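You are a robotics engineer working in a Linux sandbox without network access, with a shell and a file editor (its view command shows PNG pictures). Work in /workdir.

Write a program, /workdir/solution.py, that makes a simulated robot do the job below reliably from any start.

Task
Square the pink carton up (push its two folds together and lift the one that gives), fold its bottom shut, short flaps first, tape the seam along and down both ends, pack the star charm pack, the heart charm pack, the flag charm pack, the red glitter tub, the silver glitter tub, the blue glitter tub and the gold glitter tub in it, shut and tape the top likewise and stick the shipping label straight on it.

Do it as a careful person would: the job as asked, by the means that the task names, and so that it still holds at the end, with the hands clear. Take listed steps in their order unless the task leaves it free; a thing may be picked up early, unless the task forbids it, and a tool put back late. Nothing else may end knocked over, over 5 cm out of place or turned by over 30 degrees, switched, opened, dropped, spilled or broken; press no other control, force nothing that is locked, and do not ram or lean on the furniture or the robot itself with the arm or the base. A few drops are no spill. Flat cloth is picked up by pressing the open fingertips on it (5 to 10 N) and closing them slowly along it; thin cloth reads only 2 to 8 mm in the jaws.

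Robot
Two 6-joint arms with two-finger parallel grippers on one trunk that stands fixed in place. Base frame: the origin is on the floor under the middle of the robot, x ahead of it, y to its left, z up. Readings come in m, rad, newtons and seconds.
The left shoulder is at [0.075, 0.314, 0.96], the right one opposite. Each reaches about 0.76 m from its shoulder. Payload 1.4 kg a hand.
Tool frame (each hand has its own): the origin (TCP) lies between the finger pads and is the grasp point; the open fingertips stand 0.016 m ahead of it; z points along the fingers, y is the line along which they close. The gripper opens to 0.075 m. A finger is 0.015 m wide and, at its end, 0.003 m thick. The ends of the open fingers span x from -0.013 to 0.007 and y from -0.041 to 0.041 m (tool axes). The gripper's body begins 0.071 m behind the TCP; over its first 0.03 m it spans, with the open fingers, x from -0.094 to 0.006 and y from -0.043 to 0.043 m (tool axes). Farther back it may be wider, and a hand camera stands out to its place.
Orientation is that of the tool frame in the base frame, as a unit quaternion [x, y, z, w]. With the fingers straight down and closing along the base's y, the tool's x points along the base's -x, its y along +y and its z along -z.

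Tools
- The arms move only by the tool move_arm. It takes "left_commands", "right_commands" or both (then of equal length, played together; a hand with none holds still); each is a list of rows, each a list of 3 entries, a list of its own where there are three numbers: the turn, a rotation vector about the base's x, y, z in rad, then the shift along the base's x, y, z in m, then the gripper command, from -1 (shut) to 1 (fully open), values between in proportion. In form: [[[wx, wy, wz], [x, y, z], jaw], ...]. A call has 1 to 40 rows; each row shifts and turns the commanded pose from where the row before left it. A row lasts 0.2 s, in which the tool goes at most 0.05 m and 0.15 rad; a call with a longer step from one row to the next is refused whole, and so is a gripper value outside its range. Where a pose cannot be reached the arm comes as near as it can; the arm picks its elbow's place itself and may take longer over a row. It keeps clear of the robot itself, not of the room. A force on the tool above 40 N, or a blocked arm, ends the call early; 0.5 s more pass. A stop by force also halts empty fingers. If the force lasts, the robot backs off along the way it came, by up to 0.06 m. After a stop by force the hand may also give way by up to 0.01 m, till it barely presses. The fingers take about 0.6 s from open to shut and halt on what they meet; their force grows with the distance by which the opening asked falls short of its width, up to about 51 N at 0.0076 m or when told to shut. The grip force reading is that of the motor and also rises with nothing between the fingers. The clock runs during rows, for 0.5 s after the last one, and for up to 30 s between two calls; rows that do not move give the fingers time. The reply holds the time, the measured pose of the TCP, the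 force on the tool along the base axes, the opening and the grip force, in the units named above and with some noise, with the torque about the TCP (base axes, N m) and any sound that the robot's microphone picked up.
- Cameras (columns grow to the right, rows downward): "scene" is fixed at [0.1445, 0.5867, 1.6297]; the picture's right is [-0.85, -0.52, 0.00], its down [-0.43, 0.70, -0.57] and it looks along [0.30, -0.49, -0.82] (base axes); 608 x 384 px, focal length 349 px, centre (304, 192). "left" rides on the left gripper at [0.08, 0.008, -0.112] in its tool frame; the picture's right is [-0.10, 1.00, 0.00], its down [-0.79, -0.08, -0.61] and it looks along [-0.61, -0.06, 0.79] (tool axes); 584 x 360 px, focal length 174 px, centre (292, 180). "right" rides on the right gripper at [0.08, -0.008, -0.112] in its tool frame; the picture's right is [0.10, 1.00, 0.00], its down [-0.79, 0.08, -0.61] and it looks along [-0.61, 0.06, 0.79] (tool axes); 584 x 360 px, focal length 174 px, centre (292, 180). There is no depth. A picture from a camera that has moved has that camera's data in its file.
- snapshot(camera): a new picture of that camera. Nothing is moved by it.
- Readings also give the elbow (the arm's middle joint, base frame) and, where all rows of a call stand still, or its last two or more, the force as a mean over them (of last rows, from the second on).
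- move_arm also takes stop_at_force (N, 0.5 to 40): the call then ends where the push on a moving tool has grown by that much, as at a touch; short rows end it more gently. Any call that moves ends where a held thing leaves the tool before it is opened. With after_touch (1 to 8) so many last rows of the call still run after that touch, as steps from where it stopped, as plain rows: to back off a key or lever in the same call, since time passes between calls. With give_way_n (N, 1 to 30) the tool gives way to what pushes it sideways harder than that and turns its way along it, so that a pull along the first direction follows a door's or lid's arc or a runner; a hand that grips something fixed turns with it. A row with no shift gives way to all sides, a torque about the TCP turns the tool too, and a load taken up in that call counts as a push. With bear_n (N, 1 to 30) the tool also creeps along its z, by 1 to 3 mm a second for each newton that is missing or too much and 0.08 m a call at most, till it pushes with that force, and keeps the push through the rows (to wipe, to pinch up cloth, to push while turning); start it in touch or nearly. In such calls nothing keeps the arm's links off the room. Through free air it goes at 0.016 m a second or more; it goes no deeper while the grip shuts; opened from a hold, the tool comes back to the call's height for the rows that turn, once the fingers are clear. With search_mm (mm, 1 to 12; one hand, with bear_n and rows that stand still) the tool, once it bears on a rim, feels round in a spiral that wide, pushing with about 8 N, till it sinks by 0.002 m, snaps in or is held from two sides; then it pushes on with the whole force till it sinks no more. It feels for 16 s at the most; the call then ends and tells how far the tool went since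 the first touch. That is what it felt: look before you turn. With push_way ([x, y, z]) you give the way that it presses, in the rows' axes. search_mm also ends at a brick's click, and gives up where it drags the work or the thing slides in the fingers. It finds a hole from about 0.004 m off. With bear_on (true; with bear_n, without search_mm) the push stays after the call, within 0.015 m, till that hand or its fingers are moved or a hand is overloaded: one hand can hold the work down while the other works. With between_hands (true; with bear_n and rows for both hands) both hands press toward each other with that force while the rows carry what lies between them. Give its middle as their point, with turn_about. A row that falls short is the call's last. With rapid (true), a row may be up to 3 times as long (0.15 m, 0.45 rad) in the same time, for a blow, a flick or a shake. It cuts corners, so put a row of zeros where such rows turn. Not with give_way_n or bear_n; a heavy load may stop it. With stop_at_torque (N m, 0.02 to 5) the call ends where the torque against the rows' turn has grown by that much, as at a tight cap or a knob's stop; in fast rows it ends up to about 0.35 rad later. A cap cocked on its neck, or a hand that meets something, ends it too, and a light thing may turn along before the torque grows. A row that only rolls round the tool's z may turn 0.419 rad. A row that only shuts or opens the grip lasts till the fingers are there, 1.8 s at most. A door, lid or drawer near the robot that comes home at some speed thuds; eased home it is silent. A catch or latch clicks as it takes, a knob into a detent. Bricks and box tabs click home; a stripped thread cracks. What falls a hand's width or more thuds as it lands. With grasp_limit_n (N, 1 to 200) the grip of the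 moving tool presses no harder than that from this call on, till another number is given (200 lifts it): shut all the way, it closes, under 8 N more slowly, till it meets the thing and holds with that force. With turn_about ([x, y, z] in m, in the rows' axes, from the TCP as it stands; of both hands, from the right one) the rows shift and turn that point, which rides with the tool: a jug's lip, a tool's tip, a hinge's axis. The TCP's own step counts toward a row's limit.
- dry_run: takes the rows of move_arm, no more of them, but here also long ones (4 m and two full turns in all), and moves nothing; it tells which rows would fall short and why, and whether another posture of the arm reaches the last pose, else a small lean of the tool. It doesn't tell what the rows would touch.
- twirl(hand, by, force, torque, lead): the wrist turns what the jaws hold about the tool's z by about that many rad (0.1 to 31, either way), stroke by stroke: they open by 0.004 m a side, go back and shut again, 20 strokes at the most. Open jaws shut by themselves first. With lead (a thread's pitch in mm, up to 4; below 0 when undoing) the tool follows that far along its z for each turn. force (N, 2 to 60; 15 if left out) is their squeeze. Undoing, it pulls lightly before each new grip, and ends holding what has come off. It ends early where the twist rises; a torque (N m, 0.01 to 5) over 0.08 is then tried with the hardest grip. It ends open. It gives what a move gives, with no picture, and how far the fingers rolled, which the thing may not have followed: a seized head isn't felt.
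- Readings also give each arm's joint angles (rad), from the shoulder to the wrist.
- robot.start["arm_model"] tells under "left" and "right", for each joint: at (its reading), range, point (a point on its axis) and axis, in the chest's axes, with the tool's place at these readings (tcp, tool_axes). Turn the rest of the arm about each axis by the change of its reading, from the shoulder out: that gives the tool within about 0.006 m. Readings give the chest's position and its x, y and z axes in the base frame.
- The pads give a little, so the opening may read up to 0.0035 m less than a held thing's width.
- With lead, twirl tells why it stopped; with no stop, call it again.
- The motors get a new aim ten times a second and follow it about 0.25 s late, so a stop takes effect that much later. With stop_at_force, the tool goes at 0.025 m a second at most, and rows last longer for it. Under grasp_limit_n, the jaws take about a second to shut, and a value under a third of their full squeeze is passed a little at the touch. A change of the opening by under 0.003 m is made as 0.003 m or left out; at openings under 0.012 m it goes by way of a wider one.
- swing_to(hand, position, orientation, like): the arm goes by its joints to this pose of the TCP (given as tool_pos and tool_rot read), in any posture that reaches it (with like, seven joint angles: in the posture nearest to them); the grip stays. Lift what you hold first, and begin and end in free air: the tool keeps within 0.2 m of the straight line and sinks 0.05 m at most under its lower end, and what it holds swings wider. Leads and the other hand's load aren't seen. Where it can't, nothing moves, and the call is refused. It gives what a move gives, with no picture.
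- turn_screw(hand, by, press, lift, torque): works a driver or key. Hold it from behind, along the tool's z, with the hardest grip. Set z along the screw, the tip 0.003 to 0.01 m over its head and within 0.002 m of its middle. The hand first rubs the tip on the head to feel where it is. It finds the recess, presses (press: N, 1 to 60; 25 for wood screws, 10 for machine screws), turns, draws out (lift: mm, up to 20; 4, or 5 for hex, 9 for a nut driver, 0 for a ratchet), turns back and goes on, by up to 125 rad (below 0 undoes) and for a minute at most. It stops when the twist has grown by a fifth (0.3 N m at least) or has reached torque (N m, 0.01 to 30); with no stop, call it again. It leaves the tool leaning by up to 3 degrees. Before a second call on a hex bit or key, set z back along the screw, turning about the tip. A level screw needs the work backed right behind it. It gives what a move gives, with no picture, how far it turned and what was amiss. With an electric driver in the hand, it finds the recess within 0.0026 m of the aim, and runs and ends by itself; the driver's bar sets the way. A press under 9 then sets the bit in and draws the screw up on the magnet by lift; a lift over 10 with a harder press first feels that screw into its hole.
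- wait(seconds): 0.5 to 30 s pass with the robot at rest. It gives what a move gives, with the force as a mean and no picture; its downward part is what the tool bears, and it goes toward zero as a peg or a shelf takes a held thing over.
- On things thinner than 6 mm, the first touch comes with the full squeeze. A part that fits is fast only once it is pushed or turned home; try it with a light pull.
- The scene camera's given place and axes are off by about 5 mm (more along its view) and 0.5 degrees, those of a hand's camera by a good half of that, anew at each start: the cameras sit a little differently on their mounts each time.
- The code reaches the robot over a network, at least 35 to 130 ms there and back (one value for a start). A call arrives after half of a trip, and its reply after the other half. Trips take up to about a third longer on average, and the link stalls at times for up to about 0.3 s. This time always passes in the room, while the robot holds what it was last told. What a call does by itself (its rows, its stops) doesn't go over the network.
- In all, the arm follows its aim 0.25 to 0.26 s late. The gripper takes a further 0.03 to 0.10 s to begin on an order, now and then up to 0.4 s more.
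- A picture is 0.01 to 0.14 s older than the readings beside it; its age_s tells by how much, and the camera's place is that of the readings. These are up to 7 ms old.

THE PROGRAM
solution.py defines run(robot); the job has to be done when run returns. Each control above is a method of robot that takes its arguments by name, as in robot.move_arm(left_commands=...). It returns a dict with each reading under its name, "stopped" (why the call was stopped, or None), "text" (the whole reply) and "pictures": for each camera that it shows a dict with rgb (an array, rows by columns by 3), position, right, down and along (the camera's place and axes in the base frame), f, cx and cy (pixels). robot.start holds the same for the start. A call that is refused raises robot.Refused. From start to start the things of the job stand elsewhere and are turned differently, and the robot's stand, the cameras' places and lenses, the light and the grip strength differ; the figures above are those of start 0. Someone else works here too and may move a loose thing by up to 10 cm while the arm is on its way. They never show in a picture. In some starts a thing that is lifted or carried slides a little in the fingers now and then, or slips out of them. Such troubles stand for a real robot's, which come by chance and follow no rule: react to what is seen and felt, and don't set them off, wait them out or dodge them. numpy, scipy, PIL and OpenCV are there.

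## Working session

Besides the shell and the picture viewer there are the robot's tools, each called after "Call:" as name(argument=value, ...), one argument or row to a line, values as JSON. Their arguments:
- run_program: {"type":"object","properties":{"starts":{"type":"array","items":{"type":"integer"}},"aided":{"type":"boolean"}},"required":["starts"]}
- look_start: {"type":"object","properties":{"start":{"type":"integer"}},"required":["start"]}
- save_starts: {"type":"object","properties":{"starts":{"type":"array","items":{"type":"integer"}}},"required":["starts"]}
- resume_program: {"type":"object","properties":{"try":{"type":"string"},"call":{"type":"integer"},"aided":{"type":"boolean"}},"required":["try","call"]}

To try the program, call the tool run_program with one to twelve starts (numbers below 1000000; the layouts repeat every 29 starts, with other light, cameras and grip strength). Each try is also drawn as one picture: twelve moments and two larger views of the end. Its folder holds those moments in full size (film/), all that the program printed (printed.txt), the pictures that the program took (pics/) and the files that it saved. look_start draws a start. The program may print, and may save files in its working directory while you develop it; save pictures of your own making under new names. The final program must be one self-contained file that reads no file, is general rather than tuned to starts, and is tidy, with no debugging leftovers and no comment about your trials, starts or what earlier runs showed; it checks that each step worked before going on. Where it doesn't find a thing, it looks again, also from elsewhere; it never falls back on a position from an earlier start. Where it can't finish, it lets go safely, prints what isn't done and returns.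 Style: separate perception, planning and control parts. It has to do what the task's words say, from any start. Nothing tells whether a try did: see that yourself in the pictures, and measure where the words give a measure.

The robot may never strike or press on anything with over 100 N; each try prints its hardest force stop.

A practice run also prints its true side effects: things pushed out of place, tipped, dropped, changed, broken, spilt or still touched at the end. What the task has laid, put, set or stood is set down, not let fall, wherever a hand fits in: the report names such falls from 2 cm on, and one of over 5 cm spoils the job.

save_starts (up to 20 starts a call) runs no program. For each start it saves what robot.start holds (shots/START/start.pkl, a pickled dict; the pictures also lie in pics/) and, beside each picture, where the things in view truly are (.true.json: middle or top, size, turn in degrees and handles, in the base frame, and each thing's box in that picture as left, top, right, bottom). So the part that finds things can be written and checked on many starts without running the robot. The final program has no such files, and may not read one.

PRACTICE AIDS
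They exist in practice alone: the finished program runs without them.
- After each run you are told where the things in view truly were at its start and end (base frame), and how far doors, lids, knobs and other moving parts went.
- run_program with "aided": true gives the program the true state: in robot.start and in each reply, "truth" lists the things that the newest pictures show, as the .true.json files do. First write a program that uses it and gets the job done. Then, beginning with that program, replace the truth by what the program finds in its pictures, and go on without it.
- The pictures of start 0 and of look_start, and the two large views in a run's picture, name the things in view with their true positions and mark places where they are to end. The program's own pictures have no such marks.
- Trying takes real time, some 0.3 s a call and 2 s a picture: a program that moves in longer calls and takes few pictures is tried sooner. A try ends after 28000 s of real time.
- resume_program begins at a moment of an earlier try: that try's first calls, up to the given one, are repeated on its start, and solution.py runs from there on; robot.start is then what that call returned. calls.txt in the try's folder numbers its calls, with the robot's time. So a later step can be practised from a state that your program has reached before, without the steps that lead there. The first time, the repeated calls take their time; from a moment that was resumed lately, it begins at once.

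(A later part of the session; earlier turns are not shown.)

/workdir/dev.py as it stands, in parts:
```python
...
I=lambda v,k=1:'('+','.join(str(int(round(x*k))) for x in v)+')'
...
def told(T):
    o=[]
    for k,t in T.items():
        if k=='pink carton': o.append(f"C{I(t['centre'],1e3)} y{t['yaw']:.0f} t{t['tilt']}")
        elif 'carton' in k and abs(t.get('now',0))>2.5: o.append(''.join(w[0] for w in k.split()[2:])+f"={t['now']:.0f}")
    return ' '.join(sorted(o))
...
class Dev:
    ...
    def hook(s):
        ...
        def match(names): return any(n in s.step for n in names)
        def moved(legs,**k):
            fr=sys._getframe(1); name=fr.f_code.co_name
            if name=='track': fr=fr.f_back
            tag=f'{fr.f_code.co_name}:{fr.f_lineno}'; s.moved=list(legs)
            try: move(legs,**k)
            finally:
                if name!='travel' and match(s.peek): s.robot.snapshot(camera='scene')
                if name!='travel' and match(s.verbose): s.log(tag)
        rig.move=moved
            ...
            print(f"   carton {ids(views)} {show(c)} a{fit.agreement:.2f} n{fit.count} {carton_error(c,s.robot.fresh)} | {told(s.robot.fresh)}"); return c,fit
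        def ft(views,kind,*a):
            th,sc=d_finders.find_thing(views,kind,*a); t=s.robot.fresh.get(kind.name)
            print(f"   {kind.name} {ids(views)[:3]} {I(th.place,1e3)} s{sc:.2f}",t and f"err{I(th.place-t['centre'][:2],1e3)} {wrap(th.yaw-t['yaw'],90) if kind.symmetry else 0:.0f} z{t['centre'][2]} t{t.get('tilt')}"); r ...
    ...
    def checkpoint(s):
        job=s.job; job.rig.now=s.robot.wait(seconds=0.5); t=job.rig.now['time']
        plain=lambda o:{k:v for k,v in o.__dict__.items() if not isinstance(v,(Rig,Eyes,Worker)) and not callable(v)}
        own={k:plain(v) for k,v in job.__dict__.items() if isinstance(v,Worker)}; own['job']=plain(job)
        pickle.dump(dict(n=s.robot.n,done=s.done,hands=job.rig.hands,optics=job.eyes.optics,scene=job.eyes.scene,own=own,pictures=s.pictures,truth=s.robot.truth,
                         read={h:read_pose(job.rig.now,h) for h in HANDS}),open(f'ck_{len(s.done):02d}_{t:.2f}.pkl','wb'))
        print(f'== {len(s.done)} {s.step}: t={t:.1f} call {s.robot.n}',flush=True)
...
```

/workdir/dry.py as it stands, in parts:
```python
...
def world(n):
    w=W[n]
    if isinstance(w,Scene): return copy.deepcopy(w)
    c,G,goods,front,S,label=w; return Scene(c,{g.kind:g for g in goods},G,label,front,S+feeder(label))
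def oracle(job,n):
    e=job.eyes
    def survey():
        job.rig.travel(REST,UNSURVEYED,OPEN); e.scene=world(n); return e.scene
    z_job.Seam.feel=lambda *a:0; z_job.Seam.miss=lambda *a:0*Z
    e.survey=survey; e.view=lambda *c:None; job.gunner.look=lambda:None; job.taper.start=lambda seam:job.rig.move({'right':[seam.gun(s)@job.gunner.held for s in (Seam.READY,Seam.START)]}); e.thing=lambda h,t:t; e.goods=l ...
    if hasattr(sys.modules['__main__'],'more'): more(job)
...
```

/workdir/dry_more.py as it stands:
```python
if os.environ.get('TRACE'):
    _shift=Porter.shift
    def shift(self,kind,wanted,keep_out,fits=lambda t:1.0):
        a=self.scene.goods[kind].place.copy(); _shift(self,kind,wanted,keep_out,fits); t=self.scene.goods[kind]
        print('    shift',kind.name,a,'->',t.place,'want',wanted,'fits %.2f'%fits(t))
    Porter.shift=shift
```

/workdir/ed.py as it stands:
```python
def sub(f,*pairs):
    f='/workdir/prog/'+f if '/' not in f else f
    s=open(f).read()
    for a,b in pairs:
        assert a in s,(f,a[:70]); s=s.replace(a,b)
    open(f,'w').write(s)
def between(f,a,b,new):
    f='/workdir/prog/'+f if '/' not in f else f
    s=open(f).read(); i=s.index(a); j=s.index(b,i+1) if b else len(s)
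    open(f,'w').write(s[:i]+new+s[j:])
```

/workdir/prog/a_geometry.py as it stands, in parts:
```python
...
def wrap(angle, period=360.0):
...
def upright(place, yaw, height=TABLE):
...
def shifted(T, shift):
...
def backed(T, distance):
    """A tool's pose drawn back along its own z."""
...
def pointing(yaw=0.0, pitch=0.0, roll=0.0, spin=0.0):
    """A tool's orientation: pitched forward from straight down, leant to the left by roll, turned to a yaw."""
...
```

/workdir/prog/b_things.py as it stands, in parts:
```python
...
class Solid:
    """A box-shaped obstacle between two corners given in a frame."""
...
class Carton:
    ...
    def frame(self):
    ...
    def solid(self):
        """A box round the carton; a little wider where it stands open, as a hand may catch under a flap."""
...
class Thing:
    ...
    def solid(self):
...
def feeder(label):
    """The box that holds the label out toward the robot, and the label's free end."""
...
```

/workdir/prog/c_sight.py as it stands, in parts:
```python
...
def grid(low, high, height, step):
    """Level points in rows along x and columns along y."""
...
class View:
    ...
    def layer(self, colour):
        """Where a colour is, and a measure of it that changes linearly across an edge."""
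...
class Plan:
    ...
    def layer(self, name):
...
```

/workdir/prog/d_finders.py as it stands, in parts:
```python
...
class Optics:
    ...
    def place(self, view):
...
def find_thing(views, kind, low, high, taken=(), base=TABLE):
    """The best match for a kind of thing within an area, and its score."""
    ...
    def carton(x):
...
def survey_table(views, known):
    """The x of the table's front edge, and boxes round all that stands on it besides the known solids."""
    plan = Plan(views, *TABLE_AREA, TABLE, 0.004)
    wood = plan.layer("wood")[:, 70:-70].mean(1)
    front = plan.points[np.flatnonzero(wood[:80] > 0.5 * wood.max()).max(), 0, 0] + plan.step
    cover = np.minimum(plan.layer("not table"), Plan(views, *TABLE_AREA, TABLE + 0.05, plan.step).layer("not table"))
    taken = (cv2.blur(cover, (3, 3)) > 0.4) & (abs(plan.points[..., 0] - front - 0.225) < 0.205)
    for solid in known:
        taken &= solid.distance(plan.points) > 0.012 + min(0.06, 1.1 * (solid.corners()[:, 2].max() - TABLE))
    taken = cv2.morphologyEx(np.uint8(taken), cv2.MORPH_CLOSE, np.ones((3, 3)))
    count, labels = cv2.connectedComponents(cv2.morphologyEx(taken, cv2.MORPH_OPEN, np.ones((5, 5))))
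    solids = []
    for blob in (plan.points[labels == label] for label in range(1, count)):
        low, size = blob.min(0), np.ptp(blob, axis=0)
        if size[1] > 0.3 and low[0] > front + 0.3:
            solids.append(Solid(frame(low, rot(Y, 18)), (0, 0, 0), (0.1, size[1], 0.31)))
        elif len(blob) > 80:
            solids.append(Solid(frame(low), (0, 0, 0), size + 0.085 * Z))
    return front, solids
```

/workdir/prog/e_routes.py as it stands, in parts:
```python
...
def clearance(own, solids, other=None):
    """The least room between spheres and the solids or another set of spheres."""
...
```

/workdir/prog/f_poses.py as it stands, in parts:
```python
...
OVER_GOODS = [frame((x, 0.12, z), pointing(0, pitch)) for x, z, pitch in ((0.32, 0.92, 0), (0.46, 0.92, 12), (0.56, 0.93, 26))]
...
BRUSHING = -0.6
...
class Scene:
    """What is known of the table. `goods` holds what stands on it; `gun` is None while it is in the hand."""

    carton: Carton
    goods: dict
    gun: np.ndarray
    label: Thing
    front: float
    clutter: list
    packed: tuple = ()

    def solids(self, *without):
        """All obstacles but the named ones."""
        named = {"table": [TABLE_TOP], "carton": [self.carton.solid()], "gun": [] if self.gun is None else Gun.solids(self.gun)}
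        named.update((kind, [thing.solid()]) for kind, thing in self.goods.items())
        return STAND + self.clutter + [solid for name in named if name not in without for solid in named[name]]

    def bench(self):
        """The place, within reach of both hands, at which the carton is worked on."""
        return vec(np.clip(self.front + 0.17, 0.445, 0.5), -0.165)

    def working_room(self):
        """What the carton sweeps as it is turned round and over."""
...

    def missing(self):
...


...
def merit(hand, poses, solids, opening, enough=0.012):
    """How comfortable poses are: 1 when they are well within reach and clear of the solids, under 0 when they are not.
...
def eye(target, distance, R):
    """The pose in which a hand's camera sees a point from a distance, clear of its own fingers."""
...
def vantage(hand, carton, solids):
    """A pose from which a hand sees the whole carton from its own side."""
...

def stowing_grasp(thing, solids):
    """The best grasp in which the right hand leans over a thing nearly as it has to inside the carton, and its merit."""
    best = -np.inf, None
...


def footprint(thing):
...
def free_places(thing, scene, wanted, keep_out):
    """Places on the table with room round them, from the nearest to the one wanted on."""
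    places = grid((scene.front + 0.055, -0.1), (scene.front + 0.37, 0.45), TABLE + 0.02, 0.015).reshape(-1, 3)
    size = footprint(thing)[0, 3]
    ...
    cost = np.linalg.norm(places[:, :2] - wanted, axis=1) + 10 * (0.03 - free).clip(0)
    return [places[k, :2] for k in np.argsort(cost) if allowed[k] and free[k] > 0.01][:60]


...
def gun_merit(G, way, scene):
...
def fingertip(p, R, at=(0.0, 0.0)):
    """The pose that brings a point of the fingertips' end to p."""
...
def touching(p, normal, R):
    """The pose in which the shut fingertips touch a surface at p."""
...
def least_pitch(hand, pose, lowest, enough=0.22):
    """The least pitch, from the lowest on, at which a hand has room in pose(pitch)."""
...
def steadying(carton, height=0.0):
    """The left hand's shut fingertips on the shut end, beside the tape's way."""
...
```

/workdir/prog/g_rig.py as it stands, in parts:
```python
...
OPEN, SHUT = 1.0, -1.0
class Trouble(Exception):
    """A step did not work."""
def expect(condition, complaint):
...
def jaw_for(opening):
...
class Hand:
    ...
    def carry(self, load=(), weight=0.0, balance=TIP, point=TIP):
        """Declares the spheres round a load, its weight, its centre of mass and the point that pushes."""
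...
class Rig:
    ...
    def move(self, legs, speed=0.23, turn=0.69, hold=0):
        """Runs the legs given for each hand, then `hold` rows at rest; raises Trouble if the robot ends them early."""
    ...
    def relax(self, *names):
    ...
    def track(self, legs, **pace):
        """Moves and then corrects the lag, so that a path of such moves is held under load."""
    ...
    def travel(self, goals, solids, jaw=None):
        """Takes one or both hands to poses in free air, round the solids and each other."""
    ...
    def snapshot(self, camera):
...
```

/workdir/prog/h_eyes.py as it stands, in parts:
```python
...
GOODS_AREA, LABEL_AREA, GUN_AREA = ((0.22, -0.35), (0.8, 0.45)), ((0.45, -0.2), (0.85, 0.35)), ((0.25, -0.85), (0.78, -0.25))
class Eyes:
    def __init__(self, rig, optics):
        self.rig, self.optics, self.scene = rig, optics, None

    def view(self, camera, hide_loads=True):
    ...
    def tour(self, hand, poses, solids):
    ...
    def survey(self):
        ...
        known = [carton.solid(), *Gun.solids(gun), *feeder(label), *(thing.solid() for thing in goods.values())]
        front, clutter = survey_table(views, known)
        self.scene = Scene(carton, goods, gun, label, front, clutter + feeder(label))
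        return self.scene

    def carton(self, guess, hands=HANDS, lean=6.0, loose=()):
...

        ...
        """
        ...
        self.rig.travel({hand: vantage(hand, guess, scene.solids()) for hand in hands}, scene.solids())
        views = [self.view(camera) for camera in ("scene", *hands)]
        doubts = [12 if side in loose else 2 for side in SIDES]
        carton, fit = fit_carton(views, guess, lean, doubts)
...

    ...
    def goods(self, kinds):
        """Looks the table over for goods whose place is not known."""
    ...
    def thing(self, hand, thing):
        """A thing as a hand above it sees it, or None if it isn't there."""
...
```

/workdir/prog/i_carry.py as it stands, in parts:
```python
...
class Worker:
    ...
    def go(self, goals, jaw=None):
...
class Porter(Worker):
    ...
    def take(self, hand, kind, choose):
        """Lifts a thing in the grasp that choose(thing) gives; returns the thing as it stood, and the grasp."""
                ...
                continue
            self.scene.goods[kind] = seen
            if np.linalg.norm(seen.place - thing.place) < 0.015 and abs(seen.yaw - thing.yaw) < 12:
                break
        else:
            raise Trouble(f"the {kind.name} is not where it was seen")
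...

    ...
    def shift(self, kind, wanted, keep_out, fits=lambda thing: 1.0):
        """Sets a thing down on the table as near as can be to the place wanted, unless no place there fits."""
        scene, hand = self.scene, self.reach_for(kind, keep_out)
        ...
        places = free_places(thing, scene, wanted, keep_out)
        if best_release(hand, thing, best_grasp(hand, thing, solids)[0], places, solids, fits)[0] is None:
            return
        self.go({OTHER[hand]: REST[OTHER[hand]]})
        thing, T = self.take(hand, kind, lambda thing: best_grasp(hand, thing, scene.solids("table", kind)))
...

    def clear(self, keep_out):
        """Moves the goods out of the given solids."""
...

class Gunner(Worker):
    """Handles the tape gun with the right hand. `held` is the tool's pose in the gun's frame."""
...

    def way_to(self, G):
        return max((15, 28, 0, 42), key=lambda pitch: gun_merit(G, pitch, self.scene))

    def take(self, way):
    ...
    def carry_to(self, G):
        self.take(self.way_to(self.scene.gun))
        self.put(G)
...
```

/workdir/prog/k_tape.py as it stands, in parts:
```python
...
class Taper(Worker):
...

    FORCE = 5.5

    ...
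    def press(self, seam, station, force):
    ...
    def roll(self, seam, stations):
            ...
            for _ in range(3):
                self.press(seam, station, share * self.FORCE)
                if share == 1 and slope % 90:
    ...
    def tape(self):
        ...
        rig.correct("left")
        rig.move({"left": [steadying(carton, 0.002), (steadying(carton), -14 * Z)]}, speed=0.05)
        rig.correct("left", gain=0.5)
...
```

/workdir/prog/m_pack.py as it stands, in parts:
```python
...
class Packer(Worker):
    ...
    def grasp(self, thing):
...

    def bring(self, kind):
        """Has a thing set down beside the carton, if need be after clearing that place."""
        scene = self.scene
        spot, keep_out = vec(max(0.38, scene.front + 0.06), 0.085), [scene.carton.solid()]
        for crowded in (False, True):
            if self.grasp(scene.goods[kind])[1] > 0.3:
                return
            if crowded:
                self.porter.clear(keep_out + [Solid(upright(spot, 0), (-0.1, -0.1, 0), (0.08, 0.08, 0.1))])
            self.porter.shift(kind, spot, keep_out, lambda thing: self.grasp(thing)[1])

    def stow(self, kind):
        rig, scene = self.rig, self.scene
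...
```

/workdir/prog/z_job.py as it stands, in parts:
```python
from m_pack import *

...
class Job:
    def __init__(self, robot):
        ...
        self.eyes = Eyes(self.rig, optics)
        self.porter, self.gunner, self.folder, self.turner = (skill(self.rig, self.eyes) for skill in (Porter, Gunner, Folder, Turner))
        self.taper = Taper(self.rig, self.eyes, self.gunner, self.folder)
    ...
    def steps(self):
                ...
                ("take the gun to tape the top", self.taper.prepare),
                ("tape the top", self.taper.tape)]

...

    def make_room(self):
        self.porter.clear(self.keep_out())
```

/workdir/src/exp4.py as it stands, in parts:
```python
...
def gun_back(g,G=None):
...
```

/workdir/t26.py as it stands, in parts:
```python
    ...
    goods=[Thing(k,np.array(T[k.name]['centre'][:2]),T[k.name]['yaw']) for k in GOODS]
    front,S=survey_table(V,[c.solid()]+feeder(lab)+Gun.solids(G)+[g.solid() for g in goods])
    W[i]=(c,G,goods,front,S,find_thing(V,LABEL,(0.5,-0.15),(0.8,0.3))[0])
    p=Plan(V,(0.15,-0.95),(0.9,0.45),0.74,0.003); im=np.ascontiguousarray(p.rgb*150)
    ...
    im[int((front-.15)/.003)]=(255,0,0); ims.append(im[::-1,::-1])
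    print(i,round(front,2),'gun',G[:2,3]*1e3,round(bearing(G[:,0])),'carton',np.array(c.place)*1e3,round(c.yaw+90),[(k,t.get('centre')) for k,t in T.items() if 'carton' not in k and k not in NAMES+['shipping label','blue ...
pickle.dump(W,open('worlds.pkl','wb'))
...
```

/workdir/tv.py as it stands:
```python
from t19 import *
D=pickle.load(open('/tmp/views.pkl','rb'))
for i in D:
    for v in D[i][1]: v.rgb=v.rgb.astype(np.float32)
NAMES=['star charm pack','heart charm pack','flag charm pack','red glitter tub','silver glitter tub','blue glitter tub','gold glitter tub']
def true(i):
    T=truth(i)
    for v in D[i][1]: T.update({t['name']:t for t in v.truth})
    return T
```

View /workdir/v/a.png

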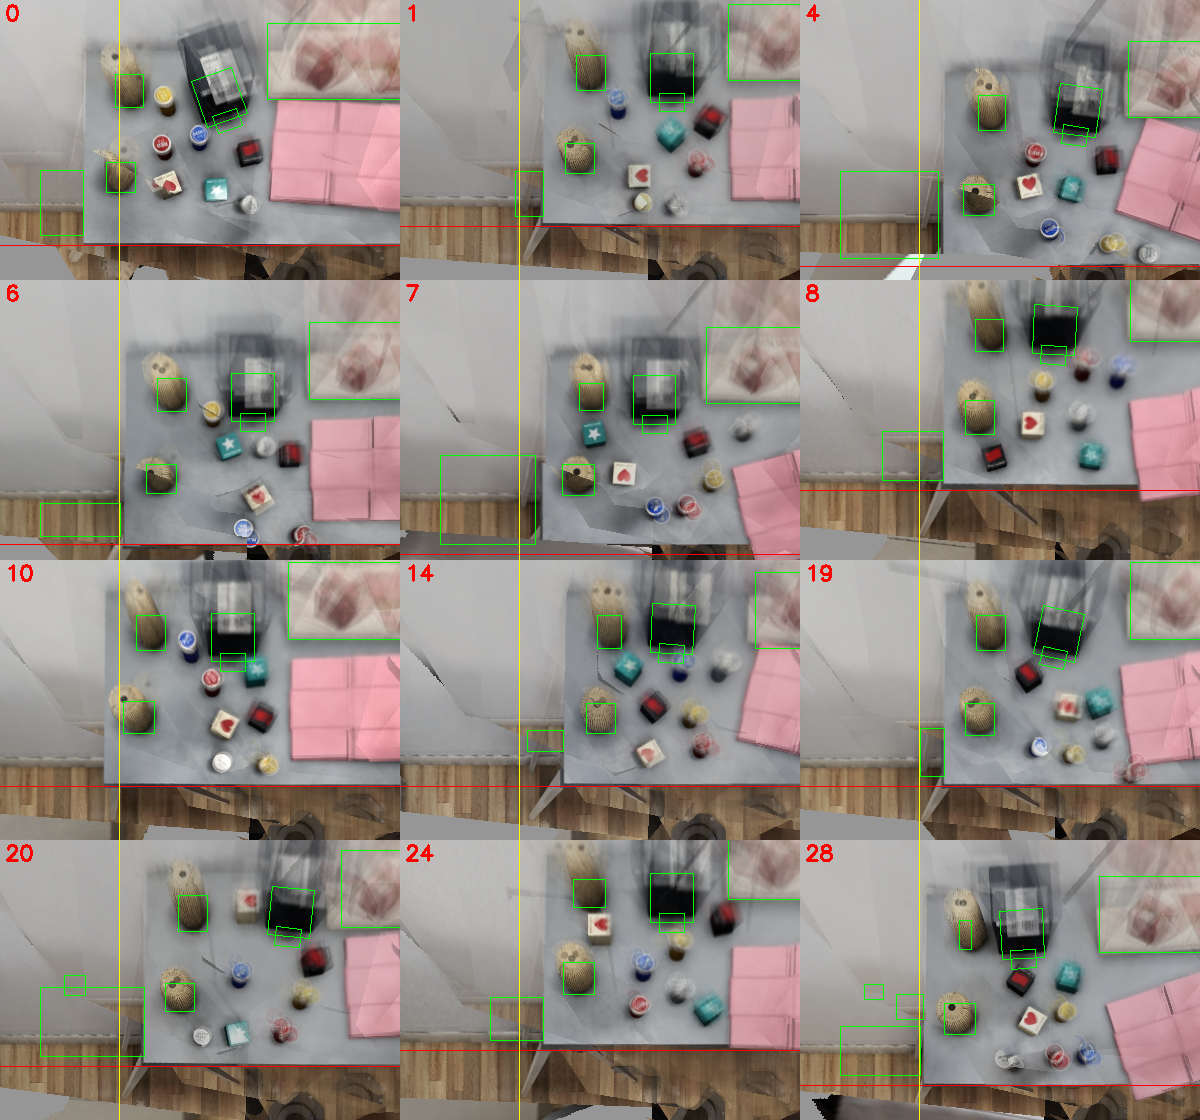

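```bash
cd /workdir; cat > e1.py <<'E'
from ed import *
sub('d_finders.py',
 ('''"""The x of the table's front edge, and boxes round all that stands on it besides the known solids."""''',
  '''"""The x of the table's front edge, the y of its left one, and boxes round what stands on it besides the known solids."""'''),
 ('''    cover = np.minimum(''','''    strip = abs(plan.points[:, 0, 0] - front - 0.16) < 0.13
    side = plan.points[0, (np.median(plan.layer("edge")[strip], 0) * (plan.points[0, :, 1] > 0.2)).argmax(), 1]
    cover = np.minimum('''),
 ('''(abs(plan.points[..., 0] - front - 0.225) < 0.205)''','''(abs(plan.points[..., 0] - front - 0.225) < 0.205) & (plan.points[..., 1] < side)'''),
 ('return front, solids','return front, side, solids'))
sub('h_eyes.py',('front, clutter = survey_table','front, side, clutter = survey_table'),('front, clutter + feeder(label))','front, clutter + feeder(label), side)'))
sub('f_poses.py',('    clutter: list\n','    clutter: list\n    side: float = 0.28\n'),
 ('grid((scene.front + 0.055, -0.1), (scene.front + 0.37, 0.45)','grid((scene.front + 0.06, -0.1), (scene.front + 0.37, scene.side - 0.045)'),
 ('free[k] > 0.01][:60]','free[k] > 0.01][:80]'))
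sub('i_carry.py',
 ('''"""Sets a thing down on the table as near as can be to the place wanted, unless no place there fits."""''',
  '''"""Sets a thing down on the table as near as can be to the place wanted; tells whether any place fitted."""'''),
 ('''places, solids, fits)[0] is None:
            return
''','''places, solids, fits)[0] is None:
            return False
'''),
 ('''            scene.goods[kind] = seen

    def clear''','''            scene.goods[kind] = seen
        return True

    def clear'''))
between('i_carry.py','    def clear(self, keep_out):','class Gunner','''    def clear(self, keep_out, *but):
        """Moves the goods out of the given solids, the leftmost first; tells whether all could be."""
        scene = self.scene
        if scene.missing():
            self.eyes.goods(scene.missing())
        for _ in range(2 * len(GOODS)):
            inside = [thing for thing in scene.goods.values() if thing.kind not in but and clearance(footprint(thing), keep_out) < 0]
            inside.sort(key=lambda thing: -thing.place[1])
            if not any(self.shift(thing.kind, vec(min(thing.place[0], 0.5), 0.14), keep_out) for thing in inside):
                break
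        return not inside


''')
between('m_pack.py','    def bring(self, kind):','    def stow','''    def bring(self, kind):
        """Has a thing set down beside the carton, if need be after clearing that place."""
        scene = self.scene
        spot, keep_out = vec(max(0.38, scene.front + 0.06), 0.085), [scene.carton.solid()]
        for crowded, enough in ((False, 0.3), (True, 0.08)):
            if self.grasp(scene.goods[kind])[1] > enough:
                return
            if crowded:
                self.porter.clear(keep_out + [Solid(upright(spot, 0), (-0.1, -0.1, 0), (0.08, 0.08, 0.1))], kind)
            self.porter.shift(kind, spot, keep_out, lambda thing: self.grasp(thing)[1])

''')
sub('z_job.py',('self.porter.clear(self.keep_out())','expect(self.porter.clear(self.keep_out()), "the goods stay in the way")'))
sub('./t26.py',('front,S=survey_table','front,side,S=survey_table'),('W[i]=(c,G,goods,front,S,','W[i]=(c,G,goods,front,side,S,'),('print(i,round(front,2),','print(i,round(front,2),round(side,3),len(S),'))
sub('./dry.py',('c,G,goods,front,S,label=w','c,G,goods,front,side,S,label=w'),('S+feeder(label))','S+feeder(label),side)'))
E
python3 e1.py && python3 t26.py | cut -c1-100
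```

```text
0 0.29 0.294 2 gun [469.8 -424.2] 10 carton [514.3 -90.1] -5 [('ball of twine', [0.45, 0.4, 0.775]),
1 0.33 0.342 3 gun [544.3 -625.2] 10 carton [522.9 -234.2] 0 [('ball of twine', [0.5, 0.25, 0.775]),
4 0.23 0.338 4 gun [528.4 -646.8] -7 carton [453.2 -229.5] -19 
6 0.24 0.386 4 gun [443.9 -577.3] 10 carton [422.7 -186.1] 0 
7 0.21 0.342 4 gun [431.7 -634.8] 3 carton [332.6 -264.0] 14 
8 0.37 0.214 3 gun [608.0 -646.4] 2 carton [481.7 -243.3] 7 
10 0.33 0.438 4 gun [541.3 -526.2] 10 carton [522.3 -135.4] 0 
14 0.33 0.29 3 gun [536.2 -700.8] 3 carton [546.0 -274.1] -14 
19 0.33 0.338 3 gun [531.9 -579.1] 5 carton [520.0 -220.3] 7 
20 0.33 0.338 3 gun [533.1 -645.7] 16 carton [532.6 -274.0] 3 
24 0.37 0.338 4 gun [665.9 -643.6] -3 carton [501.2 -234.6] -2 
28 0.29 0.39 4 gun [534.9 -594.8] -6 carton [398.7 -203.2] 17 
```

```bash
cd /workdir; cat > e1.py <<'E'
from ed import *
between('d_finders.py','    strip = abs(plan','    cover = np','''    strip = np.log(plan.rgb[abs(plan.points[:, 0, 0] - front - 0.18) < 0.15] + 0.03)
    step = np.linalg.norm(np.median(strip[:, 2:] - strip[:, :-2], 0), axis=1)
    side = plan.points[0, 1 + (step * (plan.points[0, 1:-1, 1] > 0.25)).argmax(), 1]
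''')
E
python3 e1.py && python3 t26.py | cut -c1-30
```

```text
0 0.29 0.49 4 gun [469.8 -424.
1 0.33 0.342 3 gun [544.3 -625
4 0.23 0.342 4 gun [528.4 -646
6 0.24 0.39 4 gun [443.9 -577.
7 0.21 0.342 4 gun [431.7 -634
8 0.37 0.338 4 gun [608.0 -646
10 0.33 0.438 4 gun [541.3 -52
14 0.33 0.286 3 gun [536.2 -70
19 0.33 0.338 3 gun [531.9 -57
20 0.33 0.338 3 gun [533.1 -64
24 0.37 0.338 4 gun [665.9 -64
28 0.29 0.386 4 gun [534.9 -59
```

```bash
cd /workdir; cat >> prog/f_poses.py <<'E'


class Sticker:
    """The label in the left fingers, which pinch its free end, askew if the carton or the reach asks for that.

    Poses are given in the frame of the label as it lies on the feeder, or as it is to lie beside the carton's seam.
    """

    def __init__(self, scene):
        self.feeder = upright(scene.label.place, wrap(scene.label.yaw, 180), TABLE + LABEL.height)
        solids = [solid for solid in scene.solids() if solid.distance(self.feeder[:3, 3]) > 0.01]
        self.merit = -np.inf
        for askew, dip in itertools.product((-15, -30, -45, -60), (16, 22, 28)):
            T = self.feeder @ self.pinch(dip, askew=askew)
            value = merit("left", [T, backed(T, 0.04)], solids, 0.03)
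            if value > self.merit + 0.05:
                self.merit, self.askew, self.dip = value, askew, dip

    @staticmethod
    def place(carton):
        return carton.frame() @ frame((-0.005, 0.037, BOARD / 2))

    def pinch(self, dip, forward=0.0, up=0.0, askew=None):
        R = rot(Y, dip) @ pointing(self.askew if askew is None else askew, 90, 0, 90)
        return fingertip((forward - 0.034, 0, up), R)

    def peeling(self):
        return [self.feeder @ self.pinch(*at) for at in ((self.dip + 6, 0.001, 0.018), (32, 0.006, 0.045), (32, 0.006, 0.085))]

    def laying(self, carton):
        """From above the carton down to where the far part of the label lies on it."""
        return [self.place(carton) @ self.pinch(*at) for at in ((28, 0.009, 0.085), (28, 0.009, 0.045), (24, 0.004, 0.022), (22, 0.001, 0.009))]

    @classmethod
    def pinning(cls, carton, height=0.0):
        """The right hand's shut fingertips on the label's far half."""
        return cls.place(carton) @ touching(vec(0.018, 0, height), Z, pointing(70, 22))

    @classmethod
    def stroking(cls, carton, along, across, height=0.0):
        """The left hand's shut fingertips with their edge across the label."""
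        def pose(pitch, along):
            return cls.place(carton) @ touching(vec(along, across, height), Z, pointing(0, pitch, 0, 90))

        return pose(least_pitch("left", lambda pitch: shifted(pose(pitch, 0.04), 0.03 * Z), 38), along)
E
cat > prog/n_label.py <<'E'
from m_pack import *

# ---------------------------------------------------------------------------------------------------------------------
# Control: the label
# ---------------------------------------------------------------------------------------------------------------------


class Labeller(Worker):
    """Peels the label off its feeder with the left hand and sticks it on the top, along the seam."""

    def peel(self):
        rig = self.rig
        self.go({"right": vantage("right", self.scene.carton, self.scene.solids())})
        self.eyes.label()
        sticker = Sticker(self.scene)
        expect(sticker.merit > BRUSHING, "the label can't be reached")
        T = sticker.feeder @ sticker.pinch(sticker.dip)
        self.go({"left": backed(T, 0.04)}, jaw_for(0.03))
        rig.track({"left": backed(T, 0.018)}, speed=0.08)
        rig.track({"left": T}, speed=0.04)
        rig.move({"left": T})
        rig.move({"left": SHUT}, hold=3)
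        rig.move({"left": sticker.peeling()}, speed=0.04)
        return sticker

    def stick(self):
        rig, scene, sticker = self.rig, self.scene, self.peel()
        rig.hands["left"].carry([(0, 0, 0.055, 0.045)])
        self.go({"left": sticker.laying(scene.carton)[0]})
        rig.hands["left"].carry()
        expect(not self.eyes.label_on_feeder("right"), "the label has stayed on its feeder")
        carton = self.eyes.carton(scene.carton, ["right"], lean=2)
        self.go({"right": Sticker.pinning(carton, 0.1)}, SHUT)
        for T in sticker.laying(carton):
            rig.track({"left": T}, speed=0.05)
        rig.track({"right": Sticker.pinning(carton, 0.015)}, speed=0.1)
        rig.move({"right": [Sticker.pinning(carton), -7 * Z]}, speed=0.04, hold=1)
        rig.move({"left": (shifted(T, 0.004 * Z), jaw_for(0.014))}, hold=2)
        rig.move({"left": backed(shifted(T, 0.004 * Z), 0.035)}, speed=0.03)
        rig.relax()
        rig.move({"left": shifted(backed(T, 0.05), 0.05 * Z), "right": Sticker.pinning(carton, 0.06)}, speed=0.1)

    def smooth(self):
        """Strokes the label down, first along its middle and then toward its sides."""
        rig, carton = self.rig, self.scene.carton
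        self.go({"right": vantage("right", carton, self.scene.solids())})
        self.go({"left": Sticker.stroking(carton, 0.03, 0, 0.03)}, SHUT)
        for across, first in ((0.0, 0.02), (0.008, 0.042), (-0.008, 0.042), (0.022, 0.042), (-0.022, 0.042)):
            rig.track({"left": Sticker.stroking(carton, first, across, 0.012)}, speed=0.12)
            rig.move({"left": [(Sticker.stroking(carton, along, across), -6 * Z) for along in (first, -0.046)] +
                              [Sticker.stroking(carton, -0.046, across, 0.015)]}, speed=0.06)
        carton = self.eyes.carton(carton, lean=2)
        label = self.eyes.label_on(carton)
        expect(label is not None and abs(wrap(label.yaw - carton.yaw, 180)) < 8, "the label is not seen to lie straight on the carton")
E
cat >> prog/h_eyes.py <<'E'

    def label(self):
        """Looks closely at the label on its feeder, and farther round if it isn't there."""
        scene = self.scene
        target = vec(*scene.label.place, TABLE + LABEL.height)
        options = [eye(target, 0.23, pointing(yaw, pitch)) for pitch in (30, 40, 50) for yaw in (-15, -30)]
        self.rig.travel({"left": max(options, key=lambda T: merit("left", [T], scene.solids(), 0.075, 0.03))}, scene.solids(), OPEN)
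        label, score = find_thing([self.view("left")], LABEL, scene.label.place - 0.02, scene.label.place + 0.02)
        if score < 0.5:
            label, score = find_thing([self.view("scene"), *self.tour("left", OVER_GOODS, scene.solids())], LABEL, *LABEL_AREA)
        expect(score > 0.5, "the shipping label is not found")
        scene.label = label

    def label_on_feeder(self, hand):
        place = self.scene.label.place
        return find_thing([self.view("scene"), self.view(hand)], LABEL, place, place)[1] > 0.6

    def label_on(self, carton):
        """The label on the carton's top as the latest views of the carton show it, or None."""
        place = Sticker.place(carton)[:3, 3]
        label, score = find_thing(self.latest, LABEL, place[:2] - 0.02, place[:2] + 0.02, base=place[2] - LABEL.height)
        return label if score > 0.5 else None
E
cat > e1.py <<'E'
from ed import *
sub('h_eyes.py',('self.rig, self.optics, self.scene = rig, optics, None','self.rig, self.optics, self.scene, self.latest = rig, optics, None, []'),
 ('''        views = [self.view(camera) for camera in ("scene", *hands)]
        doubts''','''        views = self.latest = [self.view(camera) for camera in ("scene", *hands)]
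        doubts'''))
sub('z_job.py',('from m_pack','from n_label'),
 ('self.porter, self.gunner, self.folder, self.turner = (skill(self.rig, self.eyes) for skill in (Porter, Gunner, Folder, Turner))',
  '''self.porter, self.gunner, self.folder, self.turner, self.labeller = (
            skill(self.rig, self.eyes) for skill in (Porter, Gunner, Folder, Turner, Labeller))'''),
 ('("tape the top", self.taper.tape)]','''("tape the top", self.taper.tape),
                ("put the gun back", self.gun_back),
                ("stick the label on", self.labeller.stick),
                ("smooth the label down", self.labeller.smooth)]'''),
 ('''    def make_room(self):''','''    def gun_back(self):
        for _ in range(3):
            distance, angle = gap(self.eyes.scene.gun, self.gun_home)
            if distance < 0.02 and angle < np.radians(12):
                return
            self.gunner.carry_to(self.gun_home)
        raise Trouble("the tape gun is not back in its place")

    def make_room(self):'''))
sub('i_carry.py',('''    def way_to(self, G):
        return max((15, 28, 0, 42), key=lambda pitch: gun_merit(G, pitch, self.scene))''','''    def way_to(self, *poses):
        return max((15, 28, 0, 42), key=lambda pitch: min(gun_merit(G, pitch, self.scene) for G in poses))'''),
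 ('self.take(self.way_to(self.scene.gun))','self.take(self.way_to(self.scene.gun, G))'))
sub('k_tape.py',('FORCE = 5.5','FORCE, EASED = 5.5, 4.8'),('self.press(seam, station, share * self.FORCE)','self.press(seam, station, share * (self.EASED if slope == -90 else self.FORCE))'),
 ('(steadying(carton), -14 * Z)','(steadying(carton), -18 * Z)'))
sub('./dry.py',('e.goods=lambda k:None','e.goods=lambda k:None; e.label_on=lambda c:None; e.label_on_feeder=lambda h:False; h_eyes.find_thing=lambda v,k,*a,**kw:(e.scene.label,1)'))
E
python3 e1.py; (OMP_NUM_THREADS=1 python3 dry.py 0 1 4 6 7 8 > /tmp/d1.txt 2>&1 & OMP_NUM_THREADS=1 python3 dry.py 10 14 19 20 24 28 > /tmp/d2.txt 2>&1; wait); cat /tmp/d1.txt /tmp/d2.txt | grep -v "pack the.*: things -0.0[0-9]*@descend:[0-9]*$" | cut -c1-220
```

```text
0
t=930 cpu=31
   square the carton up: clutter 0.001@square:24/l1
   fold the bottom's short flaps: arms -0.009@fold_short_flaps:89
   fold the bottom's long flaps: arms 0.009@fold_long_flaps:143
   take the gun to tape the bottom: things -0.007@descend:25
   tape the bottom: arms 0.009@press:18
   fold the top's short flaps: arms -0.008@fold_short_flaps:89
   start the top's first long flap: clutter -0.001@start_long_flap:125/l20
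   take the gun to tape the top: things -0.007@descend:25
   tape the top: arms 0.008@press:18
   stick the label on: clutter -0.012@peel:22/l8
1
t=1015 cpu=36
   fold the bottom's short flaps: arms -0.009@fold_short_flaps:89
   fold the bottom's long flaps: arms 0.012@fold_long_flaps:143
   take the gun to tape the bottom: things -0.007@descend:25
   fold the top's short flaps: arms -0.008@fold_short_flaps:89
   take the gun to tape the top: things -0.007@descend:25
   tape the top: arms 0.010@press:18
   stick the label on: clutter -0.013@peel:22/l8
4
t=995 cpu=36
   square the carton up: clutter -0.022@square:24/l1
   fold the bottom's short flaps: arms -0.009@fold_short_flaps:89
   fold the bottom's long flaps: arms 0.009@fold_long_flaps:143
   take the gun to tape the bottom: things -0.007@descend:25
   tape the bottom: clutter -0.003@put:181/r17, arms 0.006@put:181
   lay it on its side: clutter 0.003@close:18/l7
   pack the silver glitter tub: carton 0.006@take:47/r14
   fold the top's short flaps: arms -0.008@fold_short_flaps:89
   start the top's first long flap: clutter -0.008@start_long_flap:125/l20
   take the gun to tape the top: things -0.007@descend:25
   tape the top: arms 0.008@press:18
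   stick the label on: clutter -0.012@peel:22/l8
6
t=851 cpu=30
   square the carton up: things -0.005@square:36
   fold the bottom's short flaps: arms -0.009@fold_short_flaps:89
   fold the bottom's long flaps: arms 0.009@fold_long_flaps:143
   take the gun to tape the bottom: things -0.007@descend:25
   tape the bottom: arms 0.009@press:18
   lay it on its side: clutter 0.003@close:18/l7
   fold the top's short flaps: arms -0.008@fold_short_flaps:89
   start the top's first long flap: clutter -0.008@start_long_flap:125/l20
   take the gun to tape the top: things -0.007@descend:25
   tape the top: arms 0.008@press:18
   stick the label on: clutter -0.012@peel:22/l8
7
t=1038 cpu=37
   square the carton up: clutter -0.022@square:39/l7
   stand it bottom up: clutter -0.083@stand:48/r16, room r 0.089@stand:48
   fold the bottom's short flaps: arms -0.009@fold_short_flaps:89
   fold the bottom's long flaps: arms 0.009@fold_long_flaps:143
   take the gun to tape the bottom: things -0.007@descend:25
   tape the bottom: arms 0.009@press:18
   lay it on its side: clutter 0.003@close:18/l7
   pack the star charm pack: clutter 0.003@descend:25/l2
   pack the flag charm pack: clutter 0.001@take:63/l7
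   fold the top's short flaps: arms -0.008@fold_short_flaps:89
   start the top's first long flap: clutter -0.008@start_long_flap:125/l20
   take the gun to tape the top: clutter 0.002@prepare:40/r16, things -0.007@descend:25
   tape the top: arms 0.008@press:18
   stick the label on: clutter -0.012@peel:22/l8
8
t=415 cpu=15
   fold the bottom's short flaps: arms -0.009@fold_short_flaps:89
   fold the bottom's long flaps: arms 0.012@fold_long_flaps:143
   take the gun to tape the bottom: things -0.007@descend:25
   TROUBLE pack the star charm pack: the star charm pack can't be reached ['stow:51', 'take:46', 'soft:10']
10
t=933 cpu=37
   fold the bottom's short flaps: arms -0.009@fold_short_flaps:89
   fold the bottom's long flaps: arms 0.012@fold_long_flaps:143
   take the gun to tape the bottom: things -0.007@descend:25
   fold the top's short flaps: arms -0.008@fold_short_flaps:89
   take the gun to tape the top: things -0.007@descend:25
   tape the top: arms 0.010@press:18
   stick the label on: clutter -0.012@peel:22/l8
14
t=376 cpu=13
   fold the bottom's short flaps: arms -0.009@fold_short_flaps:89
   fold the bottom's long flaps: arms 0.012@fold_long_flaps:143
   take the gun to tape the bottom: things -0.007@descend:25
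   TROUBLE pack the star charm pack: the star charm pack can't be reached ['stow:49', 'bring:43', 'shift:88']
19
t=1036 cpu=35
   fold the bottom's short flaps: arms -0.009@fold_short_flaps:89
   fold the bottom's long flaps: arms 0.012@fold_long_flaps:143
   take the gun to tape the bottom: things -0.007@descend:25
   pack the star charm pack: clutter 0.003@shift:97/l16
   pack the flag charm pack: clutter -0.004@descend:25/l15
   pack the blue glitter tub: clutter 0.004@take:63/l16
   fold the top's short flaps: arms -0.008@fold_short_flaps:89
   take the gun to tape the top: things -0.007@descend:25
   tape the top: arms 0.010@press:18
   stick the label on: clutter -0.012@peel:22/l8
20
t=961 cpu=33
   fold the bottom's short flaps: arms -0.009@fold_short_flaps:89
   fold the bottom's long flaps: arms 0.012@fold_long_flaps:143
   take the gun to tape the bottom: things -0.007@descend:25
   fold the top's short flaps: arms -0.008@fold_short_flaps:89
   take the gun to tape the top: things -0.007@descend:25
   tape the top: arms 0.010@press:18
   stick the label on: clutter -0.013@peel:22/l8
24
t=184 cpu=6
   fold the bottom's short flaps: arms -0.009@fold_short_flaps:89
   fold the bottom's long flaps: arms 0.012@fold_long_flaps:143
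   TROUBLE take the gun to tape the bottom: the right hand can't reach where it has to go ['prepare:39', 'take_for_taping:162', 'carry_to:197']
28
t=998 cpu=36
   fold the bottom's short flaps: arms -0.009@fold_short_flaps:89
   fold the bottom's long flaps: arms 0.009@fold_long_flaps:143
   take the gun to tape the bottom: things -0.007@descend:25
   tape the bottom: arms 0.009@press:18
   fold the top's short flaps: arms -0.008@fold_short_flaps:89
   start the top's first long flap: clutter -0.001@start_long_flap:125/l20
   take the gun to tape the top: things -0.007@descend:25
   tape the top: arms 0.008@press:18
   stick the label on: clutter -0.011@peel:22/l8
```

```bash
cd /workdir; cat > solution.py <<'E'
import sys; sys.path.insert(0,'/workdir')
from dev import *
def run(robot):
    d=Dev(robot,verbose=("tape the top","label"),peek=("tape the top","label"))
    d.run()
E
python3 - <<'E'
from ed import *
sub('./dev.py',("if name!='travel' and match(s.peek): s.robot.snapshot(camera='scene')","if name!='travel' and match(s.peek):\n                    for c in ('scene','left','right')[:3 if 'label on' in s.step else 1]: s.robot.snapshot(camera=c)"),
("        elif 'carton' in k and abs","        elif k=='shipping label' and not(t['tilt']==0 and t['centre'][2]==0.815): o.append(f\"L{I(t['centre'],1e3)} y{t['yaw']:.0f} t{t['tilt']}\")\n        elif 'carton' in k and abs"),
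("not isinstance(v,(Rig,Eyes,Worker))","not isinstance(v,(Rig,Eyes,Worker))"),
("        def ft(views,kind,*a):\n            th,sc=d_finders.find_thing(views,kind,*a)","        def ft(views,kind,*a,**k):\n            th,sc=d_finders.find_thing(views,kind,*a,**k)"))
E
(TRACE=1 OMP_NUM_THREADS=1 nohup python3 dry.py -f wide -l gold 8 14 > /tmp/d1.txt 2>&1 &)
```

```text
(no output)
```

Call:
resume_program(
  try="053_start10",
  call=858,
  aided=true,
)

```text
start 10: the program crashed; ended at 994 s after 0 calls; force stops 1, the hardest at 41 N; side effects: none; picture: runs/054_start10/film.png
truly, at the start (base frame, m): pink carton middle [0.525, -0.135, 0.742], turned -90.0 degrees; star charm pack middle [0.608, 0.064, 0.753], turned 97.0 degrees; pink carton inside top [0.48, -0.135, 0.818], turned -90.0 degrees; heart charm pack middle [0.48, 0.141, 0.753], turned 152.0 degrees; flag charm pack middle [0.499, 0.049, 0.753], turned 60.0 degrees; red glitter tub middle [0.576, 0.169, 0.758], turned -143.0 degrees; silver glitter tub middle [0.391, 0.151, 0.758], turned -126.0 degrees; blue glitter tub middle [0.662, 0.222, 0.758], turned -32.0 degrees; gold glitter tub middle [0.388, 0.042, 0.758], turned 94.0 degrees; shipping label middle [0.673, 0.12, 0.815], turned -90.0 degrees; pink carton left bottom flap middle [0.44, -0.1, 0.748], turned to 0.0 degrees (shut 90.0, open 0.0); pink carton front bottom flap middle [0.436, -0.135, 0.742], turned to 0.0 degrees (shut 90.0, open 0.0); pink carton back bottom flap middle [0.436, -0.285, 0.751], turned to 0.0 degrees (shut 90.0, open 0.0); ball of twine middle [0.5, 0.35, 0.775], turned 40.0 degrees; pink carton left wall middle [0.525, -0.1, 0.748], turned to 2.0 degrees (shut 90.0, open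 0.0); pink carton right bottom flap middle [0.44, -0.32, 0.744], turned to -0.0 degrees (shut 90.0, open 0.0)
truly, at the end (base frame, m): pink carton middle [0.592, -0.179, 0.792], turned -77.0 degrees; star charm pack middle [0.545, -0.12, 0.76], turned -178.0 degrees; flag charm pack middle [0.555, -0.187, 0.756], turned 23.0 degrees; red glitter tub middle [0.479, -0.12, 0.765], turned 2.0 degrees; silver glitter tub middle [0.516, -0.279, 0.765], turned 172.0 degrees; blue glitter tub middle [0.434, 0.045, 0.758], turned -29.0 degrees; gold glitter tub middle [0.505, -0.231, 0.764], turned 107.0 degrees; shipping label middle [0.673, 0.12, 0.815], turned -90.0 degrees; pink carton back top flap middle [0.422, -0.223, 0.875], turned to -34.3 degrees (shut 90.0, open 0.0); pink carton left top flap middle [0.501, -0.123, 0.855], turned to 65.3 degrees (shut 90.0, open 0.0); pink carton right top flap middle [0.533, -0.274, 0.855], turned to 65.8 degrees (shut 90.0, open 0.0); pink carton left wall middle [0.492, -0.089, 0.792], turned to 87.8 degrees (shut 90.0, open 0.0); pink carton front top flap middle [0.592, -0.179, 0.881], turned to -0.1 degrees (shut 90.0, open 0.0); pink carton back wall middle [0.443, -0.218, 0.792], turned to 92.2 degrees (shut 90.0, open 0.0); pink carton right wall middle [0.542, -0.307, 0.792], turned to 87.8 degrees (shut 90.0, open 0.0); pink carton left bottom flap middle [0.502, -0.126, 0.745], turned to 89.7 degrees (shut 90.0, open 0.0)
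truly, parts that move: pink carton left bottom flap turns from 90 (shut) to 0 (open) degrees: 0 at the start, 0 to 89.8 on the way, 89.7 at the end; pink carton front bottom flap turns from 90 (shut) to 0 (open) degrees: 0 at the start, 0 to 90.1 on the way, 90.1 at the end; pink carton back bottom flap turns from 90 (shut) to 0 (open) degrees: 0 at the start, 0 to 90 on the way, 90 at the end; pink carton left wall turns from 90 (shut) to 0 (open) degrees: 2 at the start, 2 to 87.8 on the way, 87.8 at the end; pink carton right bottom flap turns from 90 (shut) to 0 (open) degrees: -0 at the start, -0 to 89.8 on the way, 89.7 at the end; pink carton right top flap turns from 90 (shut) to 0 (open) degrees: -27.3 at the start, -27.3 to 125.9 on the way, 65.8 at the end; pink carton front top flap turns from 90 (shut) to 0 (open) degrees: -0.1 at the start, -0.1 to -0.1 on the way, -0.1 at the end; pink carton back top flap turns from 90 (shut) to 0 (open) degrees: -16.4 at the start, -71.4 to -16.4 on the way, -34.3 at the end
no checkpoint
```

```bash
cd /workdir; cat /tmp/d1.txt; cut -c1-230 runs/054_start10/printed.txt | sed 's/ [lrfb][bt]f=\(90\|89\|88\)//g; s/ [lrb]w=[0-9]*//g' | head -120; ls -la --time-style=full-iso runs/054_start10/ck* runs/054_start10/v001.pkl | awk '{print $7,$9}'
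```

```text
    shift silver glitter tub [0.541 0.003] -> [0.449 0.125] want [0.5  0.14] fits 1.00
    shift star charm pack [ 0.453 -0.027] -> [0.434 0.29 ] want [0.453 0.14 ] fits 1.00
    shift blue glitter tub [ 0.648 -0.092] -> [0.479 0.05 ] want [0.5  0.14] fits 1.00
    shift star charm pack [0.434 0.29 ] -> [0.434 0.29 ] want [0.434 0.085] fits -10.94
    shift silver glitter tub [0.449 0.125] -> [0.449 0.125] want [0.449 0.14 ] fits 1.00
    shift heart charm pack [0.527 0.122] -> [0.569 0.17 ] want [0.5  0.14] fits 1.00
    shift blue glitter tub [0.479 0.05 ] -> [0.659 0.155] want [0.479 0.14 ] fits 1.00
    shift star charm pack [0.434 0.29 ] -> [0.434 0.29 ] want [0.434 0.085] fits -10.94
8
t=415 cpu=15
   TROUBLE pack the star charm pack: the star charm pack can't be reached ['stow:51', 'take:46', 'soft:10']
    shift gold glitter tub [ 0.497 -0.023] -> [0.409 0.17 ] want [0.497 0.14 ] fits 1.00
    shift red glitter tub [ 0.423 -0.049] -> [0.469 0.125] want [0.423 0.14 ] fits 1.00
    shift silver glitter tub [ 0.614 -0.095] -> [0.604 0.23 ] want [0.5  0.14] fits 1.00
14
t=376 cpu=12
   TROUBLE pack the star charm pack: the star charm pack can't be reached ['stow:49', 'bring:43', 'shift:4']
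no checkpointls: cannot access 'runs/054_start10/ck*': No such file or directory
ls: cannot access 'runs/054_start10/v001.pkl': No such file or directory
```

```bash
cd /workdir; wc -l runs/054_start10/calls.txt runs/053_start10/calls.txt; diff <(cut -c1-150 runs/053_start10/calls.txt) <(cut -c1-150 runs/054_start10/calls.txt) | head -30; sed -n '596,602p;680,690p' runs/053_start10/calls.txt | cut -c1-200
```

```text
  858 runs/054_start10/calls.txt
  858 runs/053_start10/calls.txt
 1716 total
691,723c691,723
< 691 815.3 s move_arm
< 692 816.4 s move_arm
< 693 817.3 s move_arm
< 694 818.6 s move_arm
< 695 819.9 s move_arm
< 696 820.0 s snapshot
< 697 823.0 s move_arm
< 698 829.3 s move_arm
< 699 829.4 s snapshot
< 700 830.5 s move_arm
< 701 831.5 s move_arm
< 702 832.4 s move_arm
< 703 834.2 s move_arm
< 704 835.4 s move_arm
< 705 844.1 s move_arm
< 706 844.3 s snapshot
< 707 844.5 s snapshot
< 708 845.4 s move_arm
< 709 847.1 s move_arm
< 710 848.2 s move_arm
< 711 849.9 s move_arm
< 712 851.1 s move_arm
< 713 853.6 s move_arm
< 714 854.7 s wait
< 715 858.5 s move_arm
< 716 861.2 s move_arm
< 717 861.3 s snapshot
< 718 862.4 s move_arm
< 719 863.5 s move_arm
596 657.6 s move_arm
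597 658.8 s wait
598 663.6 s move_arm
599 665.9 s move_arm
600 666.1 s snapshot
601 667.3 s move_arm
602 668.3 s move_arm
680 796.5 s move_arm
681 797.6 s wait
682 801.7 s move_arm
683 805.0 s move_arm
684 805.2 s snapshot
685 806.5 s move_arm
686 807.5 s move_arm
687 808.4 s move_arm
688 810.1 s move_arm
689 811.1 s move_arm
690 814.3 s move_arm
```

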